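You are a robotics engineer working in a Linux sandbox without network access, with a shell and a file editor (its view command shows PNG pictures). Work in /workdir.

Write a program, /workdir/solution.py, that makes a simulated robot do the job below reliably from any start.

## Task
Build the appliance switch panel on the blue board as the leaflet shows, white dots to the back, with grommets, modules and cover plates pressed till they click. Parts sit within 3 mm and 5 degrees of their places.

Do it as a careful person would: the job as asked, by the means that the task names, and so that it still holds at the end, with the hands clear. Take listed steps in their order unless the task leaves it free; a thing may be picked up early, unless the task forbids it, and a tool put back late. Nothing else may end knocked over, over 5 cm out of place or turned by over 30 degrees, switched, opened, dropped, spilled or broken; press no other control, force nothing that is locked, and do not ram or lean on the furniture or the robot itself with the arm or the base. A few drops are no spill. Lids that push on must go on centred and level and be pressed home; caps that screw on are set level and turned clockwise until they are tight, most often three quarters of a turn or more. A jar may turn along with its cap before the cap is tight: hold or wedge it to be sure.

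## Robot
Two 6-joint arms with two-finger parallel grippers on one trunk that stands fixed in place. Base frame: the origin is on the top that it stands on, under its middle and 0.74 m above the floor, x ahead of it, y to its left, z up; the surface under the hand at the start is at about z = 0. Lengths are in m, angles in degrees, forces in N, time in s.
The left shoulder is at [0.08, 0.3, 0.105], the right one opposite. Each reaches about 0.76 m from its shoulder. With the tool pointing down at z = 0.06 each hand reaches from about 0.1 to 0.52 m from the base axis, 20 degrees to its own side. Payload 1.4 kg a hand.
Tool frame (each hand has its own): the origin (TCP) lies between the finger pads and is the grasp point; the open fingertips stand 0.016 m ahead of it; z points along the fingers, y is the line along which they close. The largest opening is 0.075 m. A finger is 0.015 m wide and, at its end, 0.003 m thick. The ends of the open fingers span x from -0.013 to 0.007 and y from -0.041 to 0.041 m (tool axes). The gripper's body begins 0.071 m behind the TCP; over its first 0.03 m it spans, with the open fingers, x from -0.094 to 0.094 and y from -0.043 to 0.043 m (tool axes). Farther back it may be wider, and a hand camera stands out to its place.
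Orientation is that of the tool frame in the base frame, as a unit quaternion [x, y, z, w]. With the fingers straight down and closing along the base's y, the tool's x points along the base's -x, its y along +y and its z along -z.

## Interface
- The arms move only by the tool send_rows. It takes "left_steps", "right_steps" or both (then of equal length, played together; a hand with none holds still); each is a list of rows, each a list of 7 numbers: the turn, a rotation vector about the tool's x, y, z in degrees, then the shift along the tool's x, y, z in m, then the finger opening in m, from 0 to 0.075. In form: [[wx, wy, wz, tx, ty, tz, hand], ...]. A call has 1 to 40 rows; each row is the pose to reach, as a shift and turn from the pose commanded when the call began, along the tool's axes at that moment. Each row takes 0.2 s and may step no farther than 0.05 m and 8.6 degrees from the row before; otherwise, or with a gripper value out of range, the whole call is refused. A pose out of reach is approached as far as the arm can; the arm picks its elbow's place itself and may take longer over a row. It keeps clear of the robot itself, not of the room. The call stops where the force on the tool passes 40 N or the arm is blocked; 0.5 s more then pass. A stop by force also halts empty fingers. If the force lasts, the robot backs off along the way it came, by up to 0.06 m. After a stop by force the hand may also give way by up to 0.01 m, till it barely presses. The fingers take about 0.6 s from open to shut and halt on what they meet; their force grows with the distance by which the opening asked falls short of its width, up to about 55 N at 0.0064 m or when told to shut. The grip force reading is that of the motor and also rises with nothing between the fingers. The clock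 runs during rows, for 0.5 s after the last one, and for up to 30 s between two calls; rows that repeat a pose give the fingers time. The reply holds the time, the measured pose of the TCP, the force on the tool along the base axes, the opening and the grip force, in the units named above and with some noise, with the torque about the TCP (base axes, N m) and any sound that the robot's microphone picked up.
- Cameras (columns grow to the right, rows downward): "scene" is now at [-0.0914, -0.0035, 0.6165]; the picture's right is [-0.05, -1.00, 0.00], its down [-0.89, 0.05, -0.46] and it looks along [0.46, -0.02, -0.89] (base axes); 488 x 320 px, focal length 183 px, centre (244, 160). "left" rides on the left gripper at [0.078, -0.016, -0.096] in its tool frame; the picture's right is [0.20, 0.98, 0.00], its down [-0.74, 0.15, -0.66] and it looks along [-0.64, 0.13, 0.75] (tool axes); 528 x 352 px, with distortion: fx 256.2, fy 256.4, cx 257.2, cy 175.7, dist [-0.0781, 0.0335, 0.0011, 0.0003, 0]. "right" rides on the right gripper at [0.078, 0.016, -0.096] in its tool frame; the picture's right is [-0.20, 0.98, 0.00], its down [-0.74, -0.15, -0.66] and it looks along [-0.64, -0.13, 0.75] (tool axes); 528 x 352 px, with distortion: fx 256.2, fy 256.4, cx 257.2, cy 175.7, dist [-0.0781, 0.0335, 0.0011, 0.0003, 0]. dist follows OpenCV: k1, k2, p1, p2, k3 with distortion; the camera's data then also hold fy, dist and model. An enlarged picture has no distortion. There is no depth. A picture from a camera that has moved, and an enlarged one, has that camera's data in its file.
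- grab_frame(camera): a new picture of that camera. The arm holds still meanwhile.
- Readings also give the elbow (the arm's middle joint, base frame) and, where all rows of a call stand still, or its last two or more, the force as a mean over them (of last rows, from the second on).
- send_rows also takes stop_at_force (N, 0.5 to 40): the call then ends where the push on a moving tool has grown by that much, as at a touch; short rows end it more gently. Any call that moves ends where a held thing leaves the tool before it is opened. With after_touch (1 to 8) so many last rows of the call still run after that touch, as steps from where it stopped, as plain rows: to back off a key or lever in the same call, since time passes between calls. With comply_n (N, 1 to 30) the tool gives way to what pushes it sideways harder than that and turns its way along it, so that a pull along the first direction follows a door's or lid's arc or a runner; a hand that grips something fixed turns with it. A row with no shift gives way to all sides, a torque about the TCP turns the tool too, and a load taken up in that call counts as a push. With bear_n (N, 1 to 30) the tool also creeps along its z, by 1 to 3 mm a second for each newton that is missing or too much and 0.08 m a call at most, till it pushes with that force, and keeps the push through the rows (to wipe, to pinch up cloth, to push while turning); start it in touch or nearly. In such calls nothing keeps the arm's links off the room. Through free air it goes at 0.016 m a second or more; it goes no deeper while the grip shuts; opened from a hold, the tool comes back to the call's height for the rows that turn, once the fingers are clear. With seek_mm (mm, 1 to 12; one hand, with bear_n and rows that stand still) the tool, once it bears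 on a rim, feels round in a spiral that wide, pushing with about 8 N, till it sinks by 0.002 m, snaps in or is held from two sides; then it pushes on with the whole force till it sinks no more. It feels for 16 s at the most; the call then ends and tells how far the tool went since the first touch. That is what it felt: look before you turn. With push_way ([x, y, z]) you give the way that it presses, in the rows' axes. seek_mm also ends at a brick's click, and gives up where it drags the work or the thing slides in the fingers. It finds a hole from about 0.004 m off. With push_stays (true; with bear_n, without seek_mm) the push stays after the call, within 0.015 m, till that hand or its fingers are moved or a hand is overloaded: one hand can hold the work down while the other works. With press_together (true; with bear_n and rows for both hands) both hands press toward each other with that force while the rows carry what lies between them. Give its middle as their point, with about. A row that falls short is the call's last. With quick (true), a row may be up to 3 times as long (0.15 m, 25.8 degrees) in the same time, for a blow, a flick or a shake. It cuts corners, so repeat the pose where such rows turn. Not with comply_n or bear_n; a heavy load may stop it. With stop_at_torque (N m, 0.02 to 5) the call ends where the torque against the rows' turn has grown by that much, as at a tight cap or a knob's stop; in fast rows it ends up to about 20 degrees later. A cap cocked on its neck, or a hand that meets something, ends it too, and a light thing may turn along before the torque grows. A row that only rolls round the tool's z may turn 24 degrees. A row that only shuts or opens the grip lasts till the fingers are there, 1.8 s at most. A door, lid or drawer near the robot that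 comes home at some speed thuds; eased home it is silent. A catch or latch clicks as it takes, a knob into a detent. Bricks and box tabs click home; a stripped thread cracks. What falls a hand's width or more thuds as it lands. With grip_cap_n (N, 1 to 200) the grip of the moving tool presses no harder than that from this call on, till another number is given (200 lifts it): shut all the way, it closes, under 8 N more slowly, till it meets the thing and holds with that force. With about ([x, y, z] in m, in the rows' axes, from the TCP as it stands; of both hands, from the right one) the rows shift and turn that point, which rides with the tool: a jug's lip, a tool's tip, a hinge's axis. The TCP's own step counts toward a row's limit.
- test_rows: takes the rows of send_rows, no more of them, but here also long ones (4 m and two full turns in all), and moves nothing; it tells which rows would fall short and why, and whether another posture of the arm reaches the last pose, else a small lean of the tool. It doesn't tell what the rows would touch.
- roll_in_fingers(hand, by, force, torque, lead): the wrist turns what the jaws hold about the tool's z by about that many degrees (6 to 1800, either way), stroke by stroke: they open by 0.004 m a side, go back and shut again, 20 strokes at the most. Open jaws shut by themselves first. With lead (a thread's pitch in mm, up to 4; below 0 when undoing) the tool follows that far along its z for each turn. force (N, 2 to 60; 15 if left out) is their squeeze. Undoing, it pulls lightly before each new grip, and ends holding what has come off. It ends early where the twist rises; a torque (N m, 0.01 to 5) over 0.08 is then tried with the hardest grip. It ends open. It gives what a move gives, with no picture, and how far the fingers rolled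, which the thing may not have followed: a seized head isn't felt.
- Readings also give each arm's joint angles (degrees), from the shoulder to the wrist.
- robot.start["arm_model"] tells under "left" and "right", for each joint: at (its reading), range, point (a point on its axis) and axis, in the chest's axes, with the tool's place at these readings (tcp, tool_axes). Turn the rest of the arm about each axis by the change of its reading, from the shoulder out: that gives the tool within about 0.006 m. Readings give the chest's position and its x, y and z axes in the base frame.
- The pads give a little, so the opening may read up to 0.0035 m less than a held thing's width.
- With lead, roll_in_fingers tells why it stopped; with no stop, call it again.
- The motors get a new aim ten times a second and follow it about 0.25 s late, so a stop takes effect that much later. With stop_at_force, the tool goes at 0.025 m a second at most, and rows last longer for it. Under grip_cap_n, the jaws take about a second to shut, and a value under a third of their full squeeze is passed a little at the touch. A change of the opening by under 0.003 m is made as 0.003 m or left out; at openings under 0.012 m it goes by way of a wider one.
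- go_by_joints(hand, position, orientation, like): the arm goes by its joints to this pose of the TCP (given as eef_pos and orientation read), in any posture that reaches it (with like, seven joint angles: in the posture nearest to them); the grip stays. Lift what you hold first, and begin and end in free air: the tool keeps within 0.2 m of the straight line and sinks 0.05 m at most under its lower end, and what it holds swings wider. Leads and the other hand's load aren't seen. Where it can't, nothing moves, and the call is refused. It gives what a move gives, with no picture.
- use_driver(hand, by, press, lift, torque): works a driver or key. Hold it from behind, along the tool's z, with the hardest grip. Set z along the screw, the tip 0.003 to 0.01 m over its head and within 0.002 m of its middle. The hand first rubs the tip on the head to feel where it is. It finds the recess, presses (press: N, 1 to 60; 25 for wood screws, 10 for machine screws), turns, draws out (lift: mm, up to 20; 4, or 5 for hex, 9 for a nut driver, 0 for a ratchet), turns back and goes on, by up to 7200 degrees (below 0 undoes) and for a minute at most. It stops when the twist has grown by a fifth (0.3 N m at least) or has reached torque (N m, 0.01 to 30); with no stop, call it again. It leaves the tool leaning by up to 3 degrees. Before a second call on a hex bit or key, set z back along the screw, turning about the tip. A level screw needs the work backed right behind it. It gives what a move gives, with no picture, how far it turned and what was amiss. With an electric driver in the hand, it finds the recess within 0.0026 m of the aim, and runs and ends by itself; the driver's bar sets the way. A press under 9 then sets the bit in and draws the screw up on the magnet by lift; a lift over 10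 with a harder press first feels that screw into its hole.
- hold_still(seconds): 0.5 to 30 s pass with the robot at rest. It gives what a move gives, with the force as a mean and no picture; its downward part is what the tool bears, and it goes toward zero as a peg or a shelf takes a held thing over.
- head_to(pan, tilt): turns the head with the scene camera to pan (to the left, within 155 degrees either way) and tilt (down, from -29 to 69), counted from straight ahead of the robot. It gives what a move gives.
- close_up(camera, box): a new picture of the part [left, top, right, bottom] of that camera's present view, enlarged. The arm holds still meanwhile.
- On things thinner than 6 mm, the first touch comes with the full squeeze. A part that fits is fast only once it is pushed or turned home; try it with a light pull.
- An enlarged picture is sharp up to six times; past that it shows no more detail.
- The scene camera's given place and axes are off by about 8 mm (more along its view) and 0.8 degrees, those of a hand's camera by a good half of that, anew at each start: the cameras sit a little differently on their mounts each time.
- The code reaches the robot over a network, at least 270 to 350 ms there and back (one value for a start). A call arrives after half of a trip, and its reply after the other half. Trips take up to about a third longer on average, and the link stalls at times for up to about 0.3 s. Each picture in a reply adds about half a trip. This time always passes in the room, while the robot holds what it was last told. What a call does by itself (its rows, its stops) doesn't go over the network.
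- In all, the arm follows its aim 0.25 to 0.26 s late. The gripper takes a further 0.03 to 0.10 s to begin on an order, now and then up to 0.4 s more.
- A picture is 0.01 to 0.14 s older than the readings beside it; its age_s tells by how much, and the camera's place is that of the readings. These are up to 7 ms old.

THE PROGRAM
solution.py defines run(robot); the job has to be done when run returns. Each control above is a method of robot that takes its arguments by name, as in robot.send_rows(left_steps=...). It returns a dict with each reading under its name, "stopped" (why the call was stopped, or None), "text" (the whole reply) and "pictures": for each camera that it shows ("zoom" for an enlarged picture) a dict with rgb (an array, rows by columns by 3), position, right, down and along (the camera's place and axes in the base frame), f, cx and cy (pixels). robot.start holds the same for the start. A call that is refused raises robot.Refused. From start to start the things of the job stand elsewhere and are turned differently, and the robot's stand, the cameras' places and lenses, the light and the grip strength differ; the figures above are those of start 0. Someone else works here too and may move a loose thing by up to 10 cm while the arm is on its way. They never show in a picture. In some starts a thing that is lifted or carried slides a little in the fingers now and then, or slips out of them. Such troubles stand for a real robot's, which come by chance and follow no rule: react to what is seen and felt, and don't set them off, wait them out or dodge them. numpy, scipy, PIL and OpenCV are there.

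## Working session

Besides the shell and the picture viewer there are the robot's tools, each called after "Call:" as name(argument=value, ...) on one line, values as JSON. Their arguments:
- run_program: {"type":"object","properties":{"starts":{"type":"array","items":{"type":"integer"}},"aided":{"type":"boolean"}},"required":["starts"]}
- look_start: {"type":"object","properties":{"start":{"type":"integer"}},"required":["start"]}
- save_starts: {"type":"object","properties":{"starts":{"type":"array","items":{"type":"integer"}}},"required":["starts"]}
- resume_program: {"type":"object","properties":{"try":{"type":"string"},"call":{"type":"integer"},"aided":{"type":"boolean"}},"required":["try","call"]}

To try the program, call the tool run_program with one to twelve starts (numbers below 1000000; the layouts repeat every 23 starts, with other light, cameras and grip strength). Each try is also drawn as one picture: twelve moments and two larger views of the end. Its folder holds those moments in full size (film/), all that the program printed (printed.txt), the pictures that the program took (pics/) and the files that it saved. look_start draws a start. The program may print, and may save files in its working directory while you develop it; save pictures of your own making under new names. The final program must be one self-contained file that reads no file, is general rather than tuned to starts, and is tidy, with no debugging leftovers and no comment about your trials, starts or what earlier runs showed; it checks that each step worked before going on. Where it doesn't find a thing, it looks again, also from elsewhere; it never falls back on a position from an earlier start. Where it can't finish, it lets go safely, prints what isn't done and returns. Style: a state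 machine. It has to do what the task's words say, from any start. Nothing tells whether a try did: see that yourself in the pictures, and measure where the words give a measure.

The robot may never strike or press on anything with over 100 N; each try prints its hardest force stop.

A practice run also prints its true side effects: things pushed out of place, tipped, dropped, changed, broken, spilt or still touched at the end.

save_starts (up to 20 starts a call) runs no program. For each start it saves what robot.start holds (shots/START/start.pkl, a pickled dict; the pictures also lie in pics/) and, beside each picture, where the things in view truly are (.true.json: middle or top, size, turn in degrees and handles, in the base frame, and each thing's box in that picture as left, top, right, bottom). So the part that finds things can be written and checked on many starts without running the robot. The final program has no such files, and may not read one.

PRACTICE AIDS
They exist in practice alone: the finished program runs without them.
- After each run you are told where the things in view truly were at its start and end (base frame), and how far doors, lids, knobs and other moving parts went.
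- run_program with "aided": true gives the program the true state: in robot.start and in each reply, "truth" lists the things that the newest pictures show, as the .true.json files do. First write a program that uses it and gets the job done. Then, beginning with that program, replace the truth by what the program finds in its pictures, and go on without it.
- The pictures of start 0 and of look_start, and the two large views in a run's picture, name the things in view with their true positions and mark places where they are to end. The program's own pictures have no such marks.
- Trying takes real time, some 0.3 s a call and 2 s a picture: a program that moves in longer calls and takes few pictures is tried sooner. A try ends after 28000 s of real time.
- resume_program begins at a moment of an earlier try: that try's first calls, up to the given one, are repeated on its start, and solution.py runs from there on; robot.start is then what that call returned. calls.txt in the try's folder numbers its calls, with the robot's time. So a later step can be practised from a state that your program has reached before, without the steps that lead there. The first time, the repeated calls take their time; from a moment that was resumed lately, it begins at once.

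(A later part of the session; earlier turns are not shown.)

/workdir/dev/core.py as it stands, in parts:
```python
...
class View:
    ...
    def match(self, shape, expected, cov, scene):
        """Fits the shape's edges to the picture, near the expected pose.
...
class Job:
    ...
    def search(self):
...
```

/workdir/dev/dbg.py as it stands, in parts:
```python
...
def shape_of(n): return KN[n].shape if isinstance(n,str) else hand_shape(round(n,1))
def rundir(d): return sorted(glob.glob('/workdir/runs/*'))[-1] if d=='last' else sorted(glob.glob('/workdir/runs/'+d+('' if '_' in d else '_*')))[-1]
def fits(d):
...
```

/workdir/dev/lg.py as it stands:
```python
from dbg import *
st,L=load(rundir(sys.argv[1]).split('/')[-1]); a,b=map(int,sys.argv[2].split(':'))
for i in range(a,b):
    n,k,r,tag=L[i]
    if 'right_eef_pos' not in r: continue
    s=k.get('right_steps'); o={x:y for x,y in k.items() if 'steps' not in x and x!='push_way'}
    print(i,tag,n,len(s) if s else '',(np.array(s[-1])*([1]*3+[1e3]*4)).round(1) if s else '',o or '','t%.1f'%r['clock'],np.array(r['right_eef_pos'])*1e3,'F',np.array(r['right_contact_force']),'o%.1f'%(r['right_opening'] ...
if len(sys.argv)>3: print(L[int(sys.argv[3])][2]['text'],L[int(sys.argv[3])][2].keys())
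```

Call:
run_program(starts=[7])

```text
start 7: the program ran to its end; ended at 1009 s after 662 calls; force stops 0; side effects: none; picture: runs/021_start7/film.png
truly, at the start (base frame, m): blue mounting board middle [0.321, -0.143, 0.033], turned -96.0 degrees; grid yoke middle [0.187, 0.059, 0.004], turned -80.0 degrees; grid yoke middle [0.276, 0.114, 0.004], turned -95.0 degrees; brown fuse carrier middle [0.315, -0.441, 0.011], turned -83.0 degrees; black fuse carrier middle [0.126, -0.19, 0.011], turned -98.0 degrees; red fuse carrier middle [0.235, -0.341, 0.011], turned -90.0 degrees; brass cover plate middle [0.402, 0.061, 0.008], turned -92.0 degrees; cable grommet middle [0.502, -0.27, 0.008], turned -107.0 degrees; brass cover plate middle [0.484, 0.085, 0.008], turned -87.0 degrees; red switch module middle [0.422, -0.328, 0.019], turned -91.0 degrees; green switch module middle [0.309, -0.285, 0.019], turned -90.0 degrees; blue switch module middle [0.484, -0.363, 0.019], turned -88.0 degrees; yellow switch module middle [0.308, -0.398, 0.019], turned -93.0 degrees; grey blank module middle [0.481, -0.208, 0.018], turned -61.0 degrees; white fuse module middle [0.294, -0.34, 0.018], turned -65.0 degrees; white fuse module middle [0.41, -0.38, 0.018], turned -119.0 degrees
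truly, at the end (base frame, m): blue mounting board middle [0.321, -0.143, 0.033], turned -96.0 degrees; grid yoke middle [0.361, -0.147, 0.06], turned -96.0 degrees; grid yoke middle [0.281, -0.139, 0.06], turned -96.0 degrees; brown fuse carrier middle [0.282, -0.125, 0.078], turned -95.0 degrees; black fuse carrier middle [0.281, -0.153, 0.078], turned -95.0 degrees; red fuse carrier middle [0.277, -0.181, 0.078], turned -95.0 degrees; brass cover plate middle [0.361, -0.147, 0.064], turned -96.0 degrees; brass cover plate middle [0.281, -0.139, 0.064], turned -95.0 degrees; red switch module middle [0.365, -0.106, 0.063], turned -95.0 degrees; green switch module middle [0.362, -0.133, 0.063], turned -95.0 degrees; blue switch module middle [0.36, -0.161, 0.063], turned -95.0 degrees; yellow switch module middle [0.357, -0.189, 0.063], turned -95.0 degrees; grey blank module middle [0.286, -0.098, 0.062], turned -95.0 degrees; white fuse module middle [0.28, -0.153, 0.062], turned -95.0 degrees; white fuse module middle [0.277, -0.181, 0.062], turned -95.0 degrees; white fuse module middle [0.283, -0.125, 0.062], turned -95.0 degrees
8] F [ 0.2  0.3 -0.8] lead [0.8 0.4 0.4] [0.93 0.84 0.7 ]
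     603 [ 0.3   0.26  0.18  1.43  1.24 16.39] F [-0.2 -0.9 -0.8] lead [ 0.4  0.9 -0.4] [0.94 0.82 0.65]
     605 [-0.16  0.1  -0.28  0.39 -0.17 14.45] F [-2.1 -1.6 -2. ] lead [0.7 1.2 0.9] [0.94 0.71 0.69]
     607 [ 0.04  0.03 -0.26  0.05  0.98 11.19] F [ 0.6 -0.4 -1. ] lead [-0.2  1.4 -1.1] [0.91 0.98 0.67]
     609 [-0.    0.07  0.01 -0.71 -0.1   3.61] F [0.9 1.1 3. ] lead [-0.2  1.1 -4.2] [0.97 0.   0.62]
[610 t920] press  
     611 [-0.02  0.01 -0.16 -0.33 -0.28  3.56] F [0.8 0.  5.5] lead [ -5.7  -1.6 -10.4] [0.97 0.   0.64]
     613 [-0.32 -0.37 -0.05 -0.68 -0.35  0.87] F [ 0.8 -0.8  8.8] lead [-10.9  -3.8 -15.5] [0.95 0.   0.7 ]
     615 [-0.55 -0.46 -0.02 -0.85 -0.39  0.73] F [ 1.4 -0.1 12.6] lead [-16.9  -6.5 -26.7] [0.95 0.   0.7 ]
     617 [-0.83 -0.57 -0.04 -0.75 -0.38  0.25] F [ 1.7  0.1 18.2] lead [-22.8  -9.1 -35.1] [0.94 0.   0.69]
   >> 618 send_rows heard: snap
     619 [-1.35 -0.85  0.26 -0.56 -0.16  0.26] F [ 3.3 -0.8 21.8] lead [-29.4 -11.6 -42.2] [0.94 0.   0.66]
     621 [-1.11 -0.7   0.07  0.26 -0.23  1.68] F [ 0.2 -0.5  1. ] lead [-1.   1.4 -1.6] [0.66 0.   0.77]
[622 t939] release  
[624 t943] approach brass cover side 0 lean 36 board True
[636 t960] grasp  
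[639 t963] carry  open 58.6 in hand [-0.44 -0.15  0.13  0.7  -0.55 -0.14]
[640 t970] insert  
     640 [-0.25 -0.85 -0.4   4.2  -2.69 39.03] F [0.9 0.4 0.1] lead [0.9 2.4 1.4] [0.91 0.59 0.68]
     642 [ 0.21 -0.14 -0.08  0.08  1.14 25.69] F [ 0.  -0.6 -0.1] lead [0.6 2.2 0.2] [0.9  0.86 0.68]
     644 [ 0.16  0.22 -0.03 -0.17 -0.43 14.67] F [ 0.2 -0.9  0.1] lead [1.  2.1 0.9] [0.91 0.83 0.7 ]
     646 [ 0.19  0.17 -0.03 -0.07 -0.66 11.2 ] F [-0.9  0.5  1.1] lead [ 1.5  2.8 -0.7] [0.93 0.9  0.72]
     648 [ 0.4   0.34 -0.15 -0.41 -0.37 11.15] F [-1.6 -1.9  9.4] lead [  1.7   1.9 -11.4] [0.92 0.86 0.74]
[649 t981] press  
     650 [ 0.07 -0.37  0.02  0.    0.33  1.26] F [ 2.7  0.4 -0.6] lead [-8.6 -6.  -2.5] [0.89 0.   0.81]
     652 [ 0.19 -0.24 -0.04 -0.26  0.3   0.74] F [-0.7  0.8  7.6] lead [-15.2 -11.5 -18.6] [0.87 0.   0.81]
     654 [ 0.35 -0.22  0.02 -0.85  0.27  0.19] F [ 0.3 -0.3 13.5] lead [-23.2 -19.6 -27.6] [0.76 0.   0.81]
   >> 655 send_rows heard: snap
     656 [-0.04 -0.31  0.23 -0.39 -0.06 -2.29] F [ 1.  -1.1 19. ] lead [-32.9 -26.7 -35.1] [0.71 0.   0.84]
     658 [ 0.44  0.51 -0.15 -0.63  0.84  0.2 ] F [-2.  -1.2  2.3] lead [-0.6  0.4 -2.1] [0.71 0.   0.83]
[659 t999] release  
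[661 t1003] finish
```

```bash
cd /workdir; cat > dev/brief.py <<'E'
"""brief.py run: one line per state"""
import sys,glob,re
d=sorted(glob.glob('/workdir/runs/'+(sys.argv[1] if sys.argv[1]!='last' else '')+'*'))[-1]; out=''; n=0; last=''
for l in open(d+'/printed.txt'):
    l=l.rstrip()
    if re.match(r'     \d+ \[',l): n+=1; last=l; continue
    if 'heard: snap' in l: out+=' SNAP@%s'%re.search(r'F \[.*?(-?[\d.]+) *\]',last).group(1) if last else ' SNAP'; continue
    if n: out+=' (%d)'%n; n=0
    if ' approach ' in l: out+='\n'
    out+=' '+re.sub(r' +',' ',re.sub(r'\[(\d+) t\d+\]',r'\1',l))[:200]
print(out)
E
python3 dev/brief.py 021; ls -la runs/021_start7/ | head -20
```

```text
 0 prepare 4 search missing [] stand [ 553.22 -172.76 0.11] -94.56142887914696 [np.float64(0.6), np.float64(0.63), np.float64(0.63), np.float64(0.64), np.float64(0.65), np.float64(0.68), np.float64(0.71), np.float64(0.72
 42 approach black grommet side 0 lean 0 board True 49 grasp 52 carry open 24.6 in hand [ 0.15 -0.08 0.27 0.58 -0.11 0.06] 53 insert (4) 60 press SNAP@8.8 (4) 68 release
 70 approach black grommet side 0 lean 0 board True 82 grasp 85 carry open 24.6 in hand [ 0.37 -0.16 0.18 0.01 -0.08 -2.98] 86 insert (5) 95 press (8) 111 release
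 113 approach steel yoke side 0 lean 0 board True 120 grasp 123 carry open 49.4 in hand [-0.11 -0.14 -0.26 -0.61 -0.21 0.38] 124 insert (6) 135 press (2) 139 release
 141 approach steel yoke side 0 lean 6 board True 155 grasp 158 carry open 49.4 in hand [ 0.08 -0.07 0.07 -1.08 -0.09 0.16] 159 insert (7) 172 press (2) 176 release
 178 approach red switch side 0 lean 0 board True 187 grasp 190 carry open 35.1 in hand [-0.11 0.21 0.11 0.8 -0.09 0.56] 191 insert (6) 202 press SNAP@14.6 (5) 212 release
 214 approach green switch side 0 lean 0 board True 226 grasp 229 carry open 35.1 in hand [-0.5 0.08 0.11 -0.36 -0.22 0.72] 230 insert (6) 241 press SNAP@23.4 (7) 255 release
 257 approach blue switch side 0 lean 0 board True 269 grasp 272 carry open 40.8 in hand [-0.37 0.31 -0. 0.47 -0.17 -1.56] 273 insert (7) 286 press SNAP@19.8 (6) 298 release
 300 approach yellow switch side 0 lean 0 board True 311 grasp 314 carry open 35.4 in hand [ 0.24 0.81 1.25 -1.08 -0.05 1.2 ] 315 insert (6) 326 press SNAP@14.4 (5) 336 release
 338 approach grey blank side 0 lean 0 board True 351 grasp 354 carry open 35.1 in hand [-0.09 0.09 0.09 0.94 -0.17 0.58] 355 insert (6) 366 press SNAP@14.4 (5) 376 release
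 378 approach white fuse side 0 lean 0 board True 385 grasp 388 carry open 35.1 in hand [-0.28 0.21 0.19 -0.19 -0.18 0.18] 389 insert (6) 400 press SNAP@21.7 (7) 414 release  >> 415 send_rows stopped in row 3 (right hand): the held thing left the tool; the commanded pose is now the measured one
 416 approach white fuse side 0 lean 0 board True 428 grasp 431 carry open 35.1 in hand [-0.13 0.24 0.39 -0.75 -0.14 -0.09] 432 insert (7) 445 press SNAP@17.3 (6) 457 release
 459 approach white fuse side 0 lean 0 board True 466 grasp 469 carry open 35.1 in hand [-0.03 0.1 0.39 -0.09 -0.1 0.16] 470 insert (6) 481 press SNAP@22.9 (7) 495 release
 497 approach brown carrier side 0 lean 10 board True 509 grasp 512 carry open 28.1 in hand [-0.3 -0.12 0.04 -0.38 -0.06 -1.16] 513 insert (5) 522 press (2) 526 release
 528 approach black carrier side -90 lean 0 board True 537 grasp 540 carry open 18.1 in hand [ 0.34 0.17 0.51 -0.15 -0.01 -0.53] 541 insert (5) 550 press (2) 554 release
 556 approach red carrier side 0 lean 0 board True 563 grasp 566 carry open 28.1 in hand [-0.33 0.18 0.37 0.04 -0.15 0.59] 567 insert (5) 576 press (2) 580 release
 582 approach brass cover side 0 lean 11 board True 595 grasp 598 carry open 58.6 in hand [ 1.32 0.41 0.14 -0.72 -0.27 -0.53] 599 insert (6) 610 press SNAP@18.2 (6) 622 release
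 624 approach brass cover side 0 lean 36 board True 636 grasp 639 carry open 58.6 in hand [-0.44 -0.15 0.13 0.7 -0.55 -0.14] 640 insert (5) 649 press SNAP@13.5 (5) 659 release 661 finish
total 185564
drwxr-xr-x  4 agent agent      4096 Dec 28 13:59 .
drwxr-xr-x 34 agent agent      4096 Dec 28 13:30 ..
-rw-r--r--  1 agent agent     14068 Jan  1  1970 calls.txt
drwxr-xr-x  2 agent agent      4096 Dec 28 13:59 film
-rw-r--r--  1 agent agent   1705428 Jan  1  1970 film.png
-rw-r--r--  1 agent agent   5587364 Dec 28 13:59 fits.pkl
-rw-r--r--  1 agent agent 182574688 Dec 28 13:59 log.pkl
drwxr-xr-x  2 agent agent     20480 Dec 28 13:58 pics
-rw-r--r--  1 agent agent     22917 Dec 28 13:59 printed.txt
-rw-r--r--  1 agent agent     61807 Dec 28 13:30 solution.py
```

View /workdir/runs/021_start7/film.png

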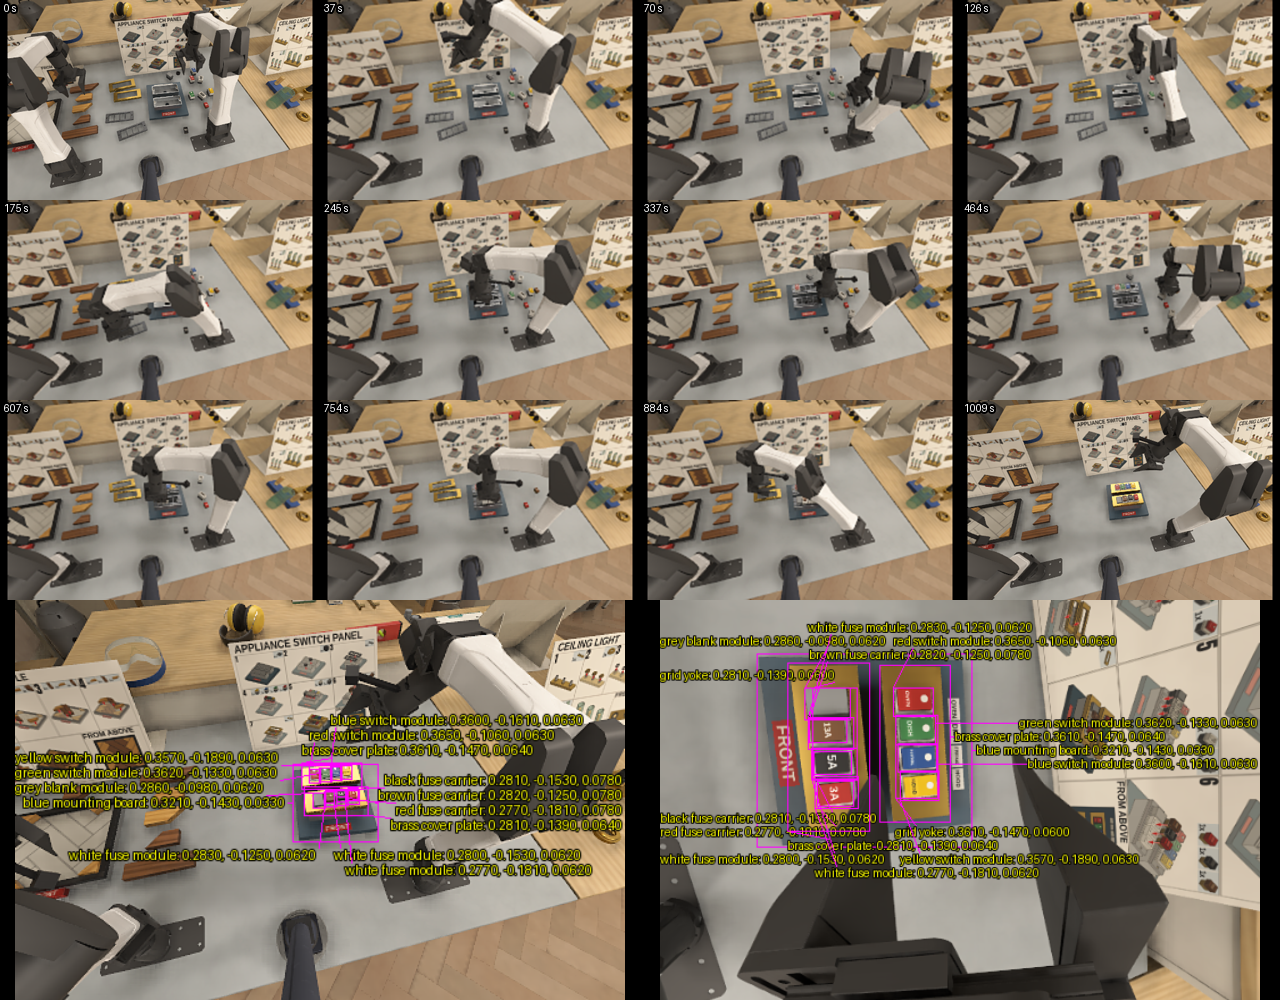

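```bash
cd /workdir; python3 dev/lg.py 021 70:86 | cut -c1-150; python3 dev/lg.py 021 257:273 | cut -c1-150; python3 dev/lg.py 021 412:417 | cut -c1-150; ls runs/021_start7/pics | head -8; cat runs/021_start7/pics/$(ls runs/021_start7/pics | grep zoom.json | head -1); head -8 runs/021_start7/calls.txt; df -h /workdir | tail -1; du -sh runs
```

```text
70 approach send_rows 12 [   0.5   -1.1   83.9  105.3 -153.3   34.9   39. ]  t111.1 [ 501.4 -268.9   61.3] F [4.1 1.3 0.4] o39.4 g 0.0 
72 approach send_rows 3 [ 0.5  1.5  0.4 -0.7 -1.3 16.1 39. ]  t113.2 [ 501.7 -269.4   46.3] F [-2.6 -0.5  0.5] o39.4 g 0.2 
75 approach send_rows 4 [ 0.2 -0.1  0.1 -0.6 -0.6 23.7 39. ]  t116.0 [ 501.4 -271.    28.4] F [0.5 0.3 2.7] o39.4 g 0.0 
77 approach send_rows 3 [-0.6 -0.  -0.7 -0.8  1.   5.6 39. ]  t118.0 [ 503.4 -271.4   26.1] F [-3.  -0.3  3.7] o39.4 g 0.0 
79 approach send_rows 3 [-0.3  0.3 -0.3  1.3  1.3  3.5 39. ]  t120.0 [ 501.6 -270.7   19.7] F [ 3.2 -0.2  1.9] o39.4 g 0.0 
81 approach send_rows 3 [ 0.1 -0.1  0.4 -0.9  0.9 -3.  39. ]  t122.1 [ 502.4 -269.5   20.2] F [1.7 0.3 1.2] o39.4 g 0.1 
82 grasp send_rows 2 [-0. -0. -0.  0.  0.  0.  0.] {'grip_cap_n': 25} t124.2 [ 502.4 -269.7   19.7] F [ 1.  -0.7  4.6] o24.6 g 21.5 
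83 grasp send_rows 3 [  0.   -0.    0.   -0.1  -0.1 -12.    0. ]  t125.7 [ 504.3 -269.1   25.5] F [-2.3 -0.6 -1.2] o24.6 g 20.9 
85 carry send_rows 20 [  0.9  -0.7 -83.3 221.2 129.2 -64.5   0. ]  t132.5 [ 283.3 -139.5   88.6] F [1.5 0.4 0.2] o24.6 g 21.3 
257 approach send_rows 10 [   0.9   -0.2   -6.8  214.8 -149.4   35.3   47.6]  t391.2 [ 485.2 -362.9   76.4] F [-1.9  0.5 -0.9] o48.1 g 0.0 
259 approach send_rows 3 [-0.2  0.5  0.   1.6  1.8 14.3 47.6]  t393.3 [ 484.2 -364.4   60.4] F [0.6 0.  0.3] o48.1 g 0.0 
262 approach send_rows 4 [-0.   0.2  0.2  0.2  1.  19.9 47.6]  t396.6 [ 483.4 -364.6   42.1] F [ 1.2 -0.3  0.1] o48.1 g 0.1 
264 approach send_rows 3 [-0.2 -0.   0.2  0.  -0.1  1.9 47.6]  t398.8 [ 482.7 -366.1   39.1] F [ 2.4  1.2 -0.1] o48.1 g 0.0 
266 approach send_rows 3 [ 0.2 -0.  -0.1 -0.5 -0.4 -1.1 47.6]  t401.0 [ 482.9 -365.4   38.9] F [-1.6  1.1  0.6] o48.1 g 0.2 
268 approach send_rows 3 [ 0.2 -0.  -0.1 -0.5 -0.2 -1.  47.6]  t403.2 [ 484.3 -365.1   38.4] F [-0.4  0.4  0.3] o48.1 g 0.1 
269 grasp send_rows 2 [ 0. -0. -0. -0.  0.  0.  0.] {'grip_cap_n': 200} t405.2 [ 484.3 -364.8   38.8] F [-3.  -0.3  0.3] o40.8 g 58.2 
270 grasp send_rows 3 [ -0.   -0.   -0.    0.4  -0.1 -12.    0. ]  t406.7 [ 483.9 -365.2   47.4] F [ 0.4  0.3 -0.7] o40.8 g 57.6 
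272 carry send_rows 16 [   0.4   -1.2    7.  -198.7  121.3  -85.8    0. ]  t412.1 [ 363.  -166.   129.1] F [2.5 1.5 1.1] o40.8 g 58.3 
412 press send_rows 13 [  6.   -2.2  -0.2  -1.   -9.  -41.9   0. ]  t627.1 [ 283.5 -125.5   84.4] F [1.5 1.1 0.8] o35.1 g 58.2 
414 release send_rows 2 [ 0.  -0.   0.   0.  -0.   0.  40.1]  t630.5 [ 283.3 -125.7   83.3] F [ 0.   0.2 -0.1] o41.3 g 12.3 
415 release send_rows 5 [ -0.    0.    0.   -0.   -0.4 -26.3  40.1]  t631.7 [ 282.6 -127.    91.5] F [ 0.6 -0.1 -1.1] o39.2 g 0.1 stopped in row 3 (ri
416 approach send_rows 11 [ -0.7   0.7 -30.1 212.5 -36.7  22.8  47.6]  t635.3 [ 296.1 -342.3   73.2] F [-1.4  0.2 -1. ] o47.3 g 0.1 
000_left.json
000_left.png
000_right.json
000_right.png
000_scene.json
000_scene.png
005_zoom.json
005_zoom.png
{"position": [0.3199, -0.1582, 0.3615], "right": [0.9561, -0.1684, 0.2399], "down": [-0.2055, -0.9686, 0.1391], "along": [0.209, -0.1824, -0.9608], "f": 422.2, "cx": 254.8, "cy": 137.1, "age_s": 0.098}1 3.5 s send_rows
2 7.2 s send_rows
3 8.7 s send_rows
4 9.0 s close_up
5 11.0 s send_rows
6 12.1 s send_rows
7 12.4 s close_up
8 13.6 s close_up
/dev/vda        252G  2.7G   79G   4% /
1.1G	runs
```

```bash
cd /workdir && ls && wc -l src/*.py dev/*.py && cat src/00_head.py src/10_geometry.py src/20_shapes.py src/25_parts.py
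```

```text
dev
mont.py
pics
runs
shots
solution.py
src
start0
    22 src/00_head.py
    63 src/10_geometry.py
   164 src/20_shapes.py
    60 src/25_parts.py
   173 src/30_vision.py
    72 src/40_belief.py
   237 src/50_arm.py
   132 src/60_world.py
   125 src/70_planner.py
   193 src/80_job.py
    53 dev/ba.py
    11 dev/ba2.py
    15 dev/ba3.py
    11 dev/brief.py
     5 dev/build.py
    32 dev/cal1.py
    35 dev/cal5.py
    31 dev/cal6.py
  1259 dev/core.py
    27 dev/dbg.py
    20 dev/e1.py
    28 dev/e2.py
    14 dev/e3.py
    22 dev/e4.py
    55 dev/fing.py
    17 dev/fr1.py
    29 dev/kin0.py
    27 dev/lay.py
    13 dev/leaf.py
    12 dev/leaf2.py
     8 dev/lg.py
    47 dev/mod0.py
    60 dev/mot0.py
    60 dev/mot1.py
     1 dev/opt.py
     9 dev/ov.py
    37 dev/rec.py
    16 dev/sh.py
     9 dev/show.py
    18 dev/stiff.py
    13 dev/t1.py
     9 dev/t10.py
     5 dev/t2.py
    16 dev/t3.py
     6 dev/t4.py
    22 dev/t5.py
    18 dev/t6.py
    11 dev/t7.py
    17 dev/t8.py
    11 dev/t9.py
    23 dev/trace.py
    11 dev/truth.py
   132 dev/vis0.py
  3516 total
"""Builds the appliance switch panel on the blue board.

The hand camera finds the board and the parts by their edges. One Kalman filter
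holds their poses together with the errors of the arm and its camera. A state
machine (Job) takes each part in the leaflet's order, lines it up over its place
by sight, presses it home and checks that it sits.

Lengths are in mm and angles in radians, unless a name or a function says degrees.
A pose is a 4 x 4 matrix; a twist is a rotation vector followed by a shift.
"""
import itertools
import re
from collections import namedtuple
from enum import Enum, auto
from functools import cache

import cv2
import numpy as np
from scipy.spatial import ConvexHull
from scipy.spatial.transform import Rotation

DEG = np.pi / 180
# ---------------------------------------------------------------- geometry

inv = np.linalg.inv
norm = np.linalg.norm


def frame(axes=None, origin=(0, 0, 0)):
    pose = np.eye(4)
    pose[:3, 3] = origin
    if axes is not None:
        pose[:3, :3] = axes
    return pose


def shift(x=0.0, y=0.0, z=0.0):
    return frame(origin=(x, y, z))


def rotation(vector):
    return cv2.Rodrigues(np.asarray(vector, float))[0]


def turn(x=0.0, y=0.0, z=0.0):
    """The pose turned by this rotation vector, in degrees."""
    return frame(rotation(np.radians([x, y, z])))


def from_twist(twist):
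    return frame(rotation(twist[:3]), twist[3:])


def to_twist(pose):
    return np.r_[Rotation.from_matrix(pose[:3, :3]).as_rotvec(), pose[:3, 3]]


def adjoint(pose):
    """Carries a twist from the axes of this pose to the axes it is given in."""
    axes = pose[:3, :3]
    return np.block([[axes, 0 * axes], [np.cross(pose[:3, 3], axes.T).T, axes]])


def apply(pose, points):
    return points @ pose[:3, :3].T + pose[:3, 3]


def raised(pose, height):
    return shift(z=height) @ pose


def heading(pose):
    """The direction of the pose's x axis from above, in degrees."""
    return np.arctan2(pose[1, 0], pose[0, 0]) / DEG


def apart(first, second):
    """The distance and the angle in degrees between two poses."""
    twist = to_twist(inv(first) @ second)
    return norm(twist[3:]), norm(twist[:3]) / DEG


def spread(tilt, yaw, across, up):
    """Standard deviations of a twist, from degrees and mm."""
    return np.array([tilt * DEG, tilt * DEG, yaw * DEG, across, across, up])
# ---------------------------------------------------------------- shapes

class Shape:
    """The edges of a thing and the convex solids that hide what lies behind it.

    Its x axis points right and its y axis to the back; z = 0 is its underside.
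    """

    def __init__(self):
        self.edges = np.zeros((0, 2, 3))
        self.solids = []
        self.corners = np.zeros((0, 3))

    @property
    def extent(self):
        """Half its width and half its length."""
        return np.abs(self.corners[:, :2]).max(0)

    @property
    def small(self):
        return self.extent.max() < 30

    def path(self, *points):
        self.edges = np.r_[self.edges, np.stack([points[:-1], points[1:]], 1)]
        return self

    def rect(self, width, length, z, x=0.0, y=0.0):
        points = rectangle(width, length, z, x, y)
        return self.path(*points, points[0])

    def ring(self, diameter, z, x=0.0, y=0.0):
        points = circle(diameter, z, x, y)
        return self.path(*points, points[0])

    def solid(self, *rings):
        points = np.concatenate(rings)
        self.solids.append(np.unique(ConvexHull(points).equations.round(6), axis=0))
        self.corners = np.r_[self.corners, points]
        return self

    def box(self, width, length, low, high, x=0.0, y=0.0):
        return self.solid(rectangle(width, length, low, x, y), rectangle(width, length, high, x, y))

    def outline(self, width, length, low, high, y=0.0):
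        for foot in rectangle(width, length, low, 0, y):
            self.path(foot, foot + (0, 0, high - low))
        return self.rect(width, length, low, y=y).rect(width, length, high, y=y)

    def block(self, width, length, low, high):
        return self.outline(width, length, low, high).box(width, length, low, high)

    def walls(self, outer, inner, low, high, y=0.0):
        for side in (-1, 1):
            self.box((outer[0] - inner[0]) / 2, outer[1], low, high, side * (outer[0] + inner[0]) / 4, y)
            self.box(outer[0], (outer[1] - inner[1]) / 2, low, high, 0, y + side * (outer[1] + inner[1]) / 4)
        return self

    def hides(self, points, eye):
        """Which points can't be seen from the eye; both are in this shape's axes."""
        hidden = np.zeros(len(points), bool)
        for planes in self.solids:
            depth = -0.12 - points @ planes[:, :3].T - planes[:, 3]
            slope = (eye - points) @ planes[:, :3].T + 1e-9
            enter = np.where(slope < 0, depth / slope, 0).max(1)
            leave = np.where(slope > 0, depth / slope, 1).min(1)
            hidden |= np.maximum(enter, 0) < np.minimum(leave, 1)
        return hidden

    def distance(self, points):
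        """About how far each point lies outside the shape."""
        return np.min([(points @ planes[:, :3].T + planes[:, 3]).max(1) for planes in self.solids], 0)


def rectangle(width, length, z, x=0.0, y=0.0):
    return np.array([(x + i * width / 2, y + j * length / 2, z) for i, j in ((-1, -1), (1, -1), (1, 1), (-1, 1))])


def circle(diameter, z, x=0.0, y=0.0, count=24):
    angle = np.arange(count) * 2 * np.pi / count
    radius = diameter / 2 * (1 + (np.pi / count) ** 2 / 3)
    return np.c_[x + radius * np.cos(angle), y + radius * np.sin(angle), np.full(count, z)]


PLATE_TOP, BOX_FLOOR, BOX_RIM = 20.9, 23.7, 55.5
BACK, FRONT = 40.0, -40.0
COLUMNS = (-42.0, -14.0, 14.0, 42.0)
YOKE_TOP, FLANGE_LOW, FLANGE_TOP = 8.0, 20.3, 23.0


def board_shape():
    shape = Shape().block(200, 220, 0, PLATE_TOP).rect(69, 20, PLATE_TOP, y=-94.2)
    for y in (BACK, FRONT):
        shape.outline(140, 56, PLATE_TOP, BOX_RIM, y).rect(134.6, 50.6, BOX_RIM, y=y).ring(19.9, BOX_FLOOR, y=y)
        shape.walls((140, 56), (134.6, 50.6), PLATE_TOP, BOX_RIM, y)
        for side in (-1, 1):
            shape.rect(9.2, 13.8, BOX_RIM, side * 62.9, y).box(4, 4, BOX_RIM, 66, side * 63.6, y)
    for x in COLUMNS:
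        shape.rect(26.3, 14.3, PLATE_TOP, x, 96.5)
    return shape


def yoke_shape():
    shape = Shape().outline(140, 50, 0, YOKE_TOP).walls((140, 50), (109.5, 36.3), 0, YOKE_TOP)
    for x in COLUMNS:
        shape.rect(25.5, 36.3, YOKE_TOP, x).rect(25.5, 36.3, 0, x)
    for x in (-28, 0, 28):
        shape.box(2.5, 37, 0, YOKE_TOP, x)
    return shape.rect(6, 6, YOKE_TOP, -63.6).rect(6, 6, YOKE_TOP, 63.6)


def module_shape(head, top):
    shape = Shape().block(23.55, 34.6, 2.5, FLANGE_LOW).block(26.7, 42.1, FLANGE_LOW, FLANGE_TOP)
    return shape.box(20.5, 31.6, 0, 2.5).block(*head, FLANGE_TOP, top)


def grommet_shape():
    shape = Shape().ring(27, 15).ring(27, 6).ring(11.2, 15).ring(18.5, 2)
    return shape.solid(circle(26.8, 6), circle(26.8, 15)).solid(circle(18.3, 0), circle(18.3, 6))


def cover_shape():
    shape = Shape().outline(152, 59, 0, 16).rect(112.8, 40, 16).rect(112.8, 40, 13)
    return shape.walls((152, 59), (112.8, 40), 13, 16).walls((152, 59), (146, 53), 0, 16)


def stand_shape():
    """The leaflet, an A3 sheet of three by three pictures that leans back on its stand."""
    sheet = Shape().rect(420, 297, 0, y=148.5).rect(400, 256, 0, y=138).rect(133.3, 256, 0, y=138).rect(400, 85.3, 0, y=138)
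    shape, leaning = Shape(), shift(z=2) @ turn(x=60)
    shape.edges = apply(leaning, sheet.edges)
    return shape.solid(apply(leaning, rectangle(420, 297, 0, y=148.5)), rectangle(420, 170, 0, y=85))


FINGERTIP = 16.0
FINGER_SECTIONS = ((FINGERTIP, -5.8, 3.0), (-10.6, -27.5, 7.6), (-66, -78, 31.0))     # z, far x, thickness


@cache
def hand_shape(opening):
    """The fingers at this opening and the gripper's body, in the tool's axes."""
    shape = Shape()
    for side in (-1, 1):
        rings = [np.array([(x, side * (opening / 2 + y), z) for x in (6.2, far) for y in (0, thick)])
                 for z, far, thick in FINGER_SECTIONS]
        shape.solid(rings[0], rings[1]).solid(rings[1], rings[2])
        tip, knee, root = rings
        shape.path(knee[1] + 0.4 * (root[1] - knee[1]), knee[1], tip[1], tip[0], tip[2],
                   knee[2] + 0.3 * (root[2] - knee[2]))
    return shape.box(100, 104, -105, -69, x=-35)


def hand_spheres(opening, camera):
    """Spheres (x, y, z, radius) that cover the hand, with more room the farther they are from the tips."""
    depth, far, thick = np.array(FINGER_SECTIONS)[::-1].T
    spheres = []
    for z in (15, 11, 6, 0, -5, -11, -17, -24, -33, -44, -55, -66):
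        for x in np.linspace(6, np.interp(z, depth, far), 5):
            spheres += [(x, side * (opening / 2 + y), z, np.interp(z, (-66, -24, 15), (7, 1.5, 1)))
                        for side in (-1, 1) for y in (0, np.interp(z, depth, thick))]
    spheres += [(x, y, -85, 22) for x in np.linspace(-72, 0, 4) for y in np.linspace(-45, 45, 5)]
    spheres += [(-43, 0, z, 40) for z in (-120, -150, -185)]
    cube = apply(camera, np.array([0, 0, -18]))
    spheres += [(*cube, 27)] + [(*point, 12) for point in np.linspace(cube, (0, 0, -118), 5)]
    return np.array(spheres)
# ---------------------------------------------------------------- parts and leaflet

# face: the flat pattern by which a thing is spotted; patch: where its colour is read;
# top: its height; waist: its width and length where it is gripped; grip: how high the fingertips hold it;
# hover, entry, seat: the height of its underside where it is clear of the board, starts to fit, and is home.
Kind = namedtuple('Kind', 'name shape face patch colours top waist grip hover entry seat clicks', defaults=[None] * 6)


def patch(z, xs, ys):
    return np.array([(x, y, z) for x in xs for y in ys])


def yoke_face():
    face = Shape().rect(140, 50, YOKE_TOP)
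    for x in COLUMNS:
        face.rect(25.5, 36.3, YOKE_TOP, x)
    return face


MODULE_FIT = dict(waist=(23.7, 35.6), grip=25.2, hover=90, entry=BOX_RIM + YOKE_TOP, seat=BOX_RIM + YOKE_TOP - FLANGE_LOW, clicks=True)
BOARD = Kind('board', board_shape(),
             Shape().rect(200, 220, PLATE_TOP).rect(69, 20, PLATE_TOP, y=-94.2).rect(111, 14.3, PLATE_TOP, y=96.5),
             patch(PLATE_TOP, (-92, 92), range(-100, 101, 25)), ('slate',), 66)
STAND = Kind('leaflet', stand_shape(), None, None, ('white',), 260)
GROMMET = Kind('grommet', grommet_shape(), Shape().ring(27, 15), circle(19, 15), ('black',), 15,
               waist=(27, 27), grip=9, hover=68, entry=BOX_FLOOR, seat=BOX_FLOOR - 6, clicks=True)
YOKE = Kind('yoke', yoke_shape(), yoke_face(), patch(YOKE_TOP, range(-60, 61, 15), (-21.5, 21.5)), ('steel',), YOKE_TOP,
            waist=(140, 50), grip=1.8, hover=80, entry=66, seat=BOX_RIM, clicks=False)
SWITCH = Kind('switch', module_shape((23.7, 35.4), 30.4).block(19.7, 31.1, 30.4, 37.4).ring(7.2, 37.4, y=9),
              Shape().rect(19.7, 31.1, 37.4), patch(37.4, (-6.5, 6.5), range(0, 13, 2)),
              ('red', 'green', 'blue', 'yellow'), 37.4, **MODULE_FIT)
BLANK = Kind('blank', module_shape((23.5, 35.6), 34.8), Shape().rect(23.5, 35.6, 34.8),
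             patch(34.8, (-6, 0, 6), (-11, 0, 11)), ('grey',), 34.8, **MODULE_FIT)
FUSE = Kind('fuse', module_shape((23.9, 35.9), 35).rect(15.25, 26.25, 35),
            Shape().rect(23.9, 35.9, 35).rect(15.25, 26.25, 35), patch(35, (-9.8, 9.8), range(-15, 16, 5)),
            ('white',), 35, **MODULE_FIT)
CARRIER = Kind('carrier', Shape().block(13.9, 24.5, 1.7, 12.6).box(11, 21.5, 0, 1.7).block(18.5, 28.3, 12.6, 22),
               Shape().rect(18.5, 28.3, 22), patch(22, (-5, 0, 5), (-10, -8, 8, 10)), ('brown', 'black', 'red'), 22,
               waist=(18.5, 28.3), grip=14, hover=97, entry=FUSE.seat + 35, seat=FUSE.seat + 35 - 12.6, clicks=False)
COVER = Kind('cover', cover_shape(), Shape().rect(152, 59, 16).rect(112.8, 40, 16),
             patch(16, (-70, -63, 63, 70), range(-20, 21, 10)), ('brass',), 16,
             waist=(152, 59), grip=4, hover=97, entry=68, seat=BOX_RIM, clicks=True)
KINDS = (BOARD, COVER, YOKE, FUSE, SWITCH, GROMMET, CARRIER, BLANK)      # the easiest to tell come first
DOT = circle(3.5, SWITCH.top, y=9)

# Red, green and blue as shares of the mat's.
COLOURS = dict(slate=(0.51, 0.59, 0.65), black=(0.31, 0.3, 0.3), steel=(0.55, 0.55, 0.55), grey=(1.1, 1.08, 1.07),
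               white=(1.8, 1.76, 1.7), brown=(0.73, 0.51, 0.36), red=(1.22, 0.36, 0.31), green=(0.47, 0.85, 0.52),
               blue=(0.42, 0.58, 0.97), yellow=(1.6, 1.28, 0.28), brass=(1.05, 0.82, 0.36))

Step = namedtuple('Step', 'kind colour x y')
LEAFLET = (
    [Step(GROMMET, 'black', 0, y) for y in (BACK, FRONT)]
    + [Step(YOKE, 'steel', 0, y) for y in (BACK, FRONT)]
    + [Step(SWITCH, colour, x, BACK) for colour, x in zip(('red', 'green', 'blue', 'yellow'), COLUMNS)]
    + [Step(BLANK, 'grey', COLUMNS[0], FRONT)]
    + [Step(FUSE, 'white', x, FRONT) for x in COLUMNS[1:]]
    + [Step(CARRIER, colour, x, FRONT) for colour, x in zip(('brown', 'black', 'red'), COLUMNS[1:])]
    + [Step(COVER, 'brass', 0, y) for y in (BACK, FRONT)]
)
```

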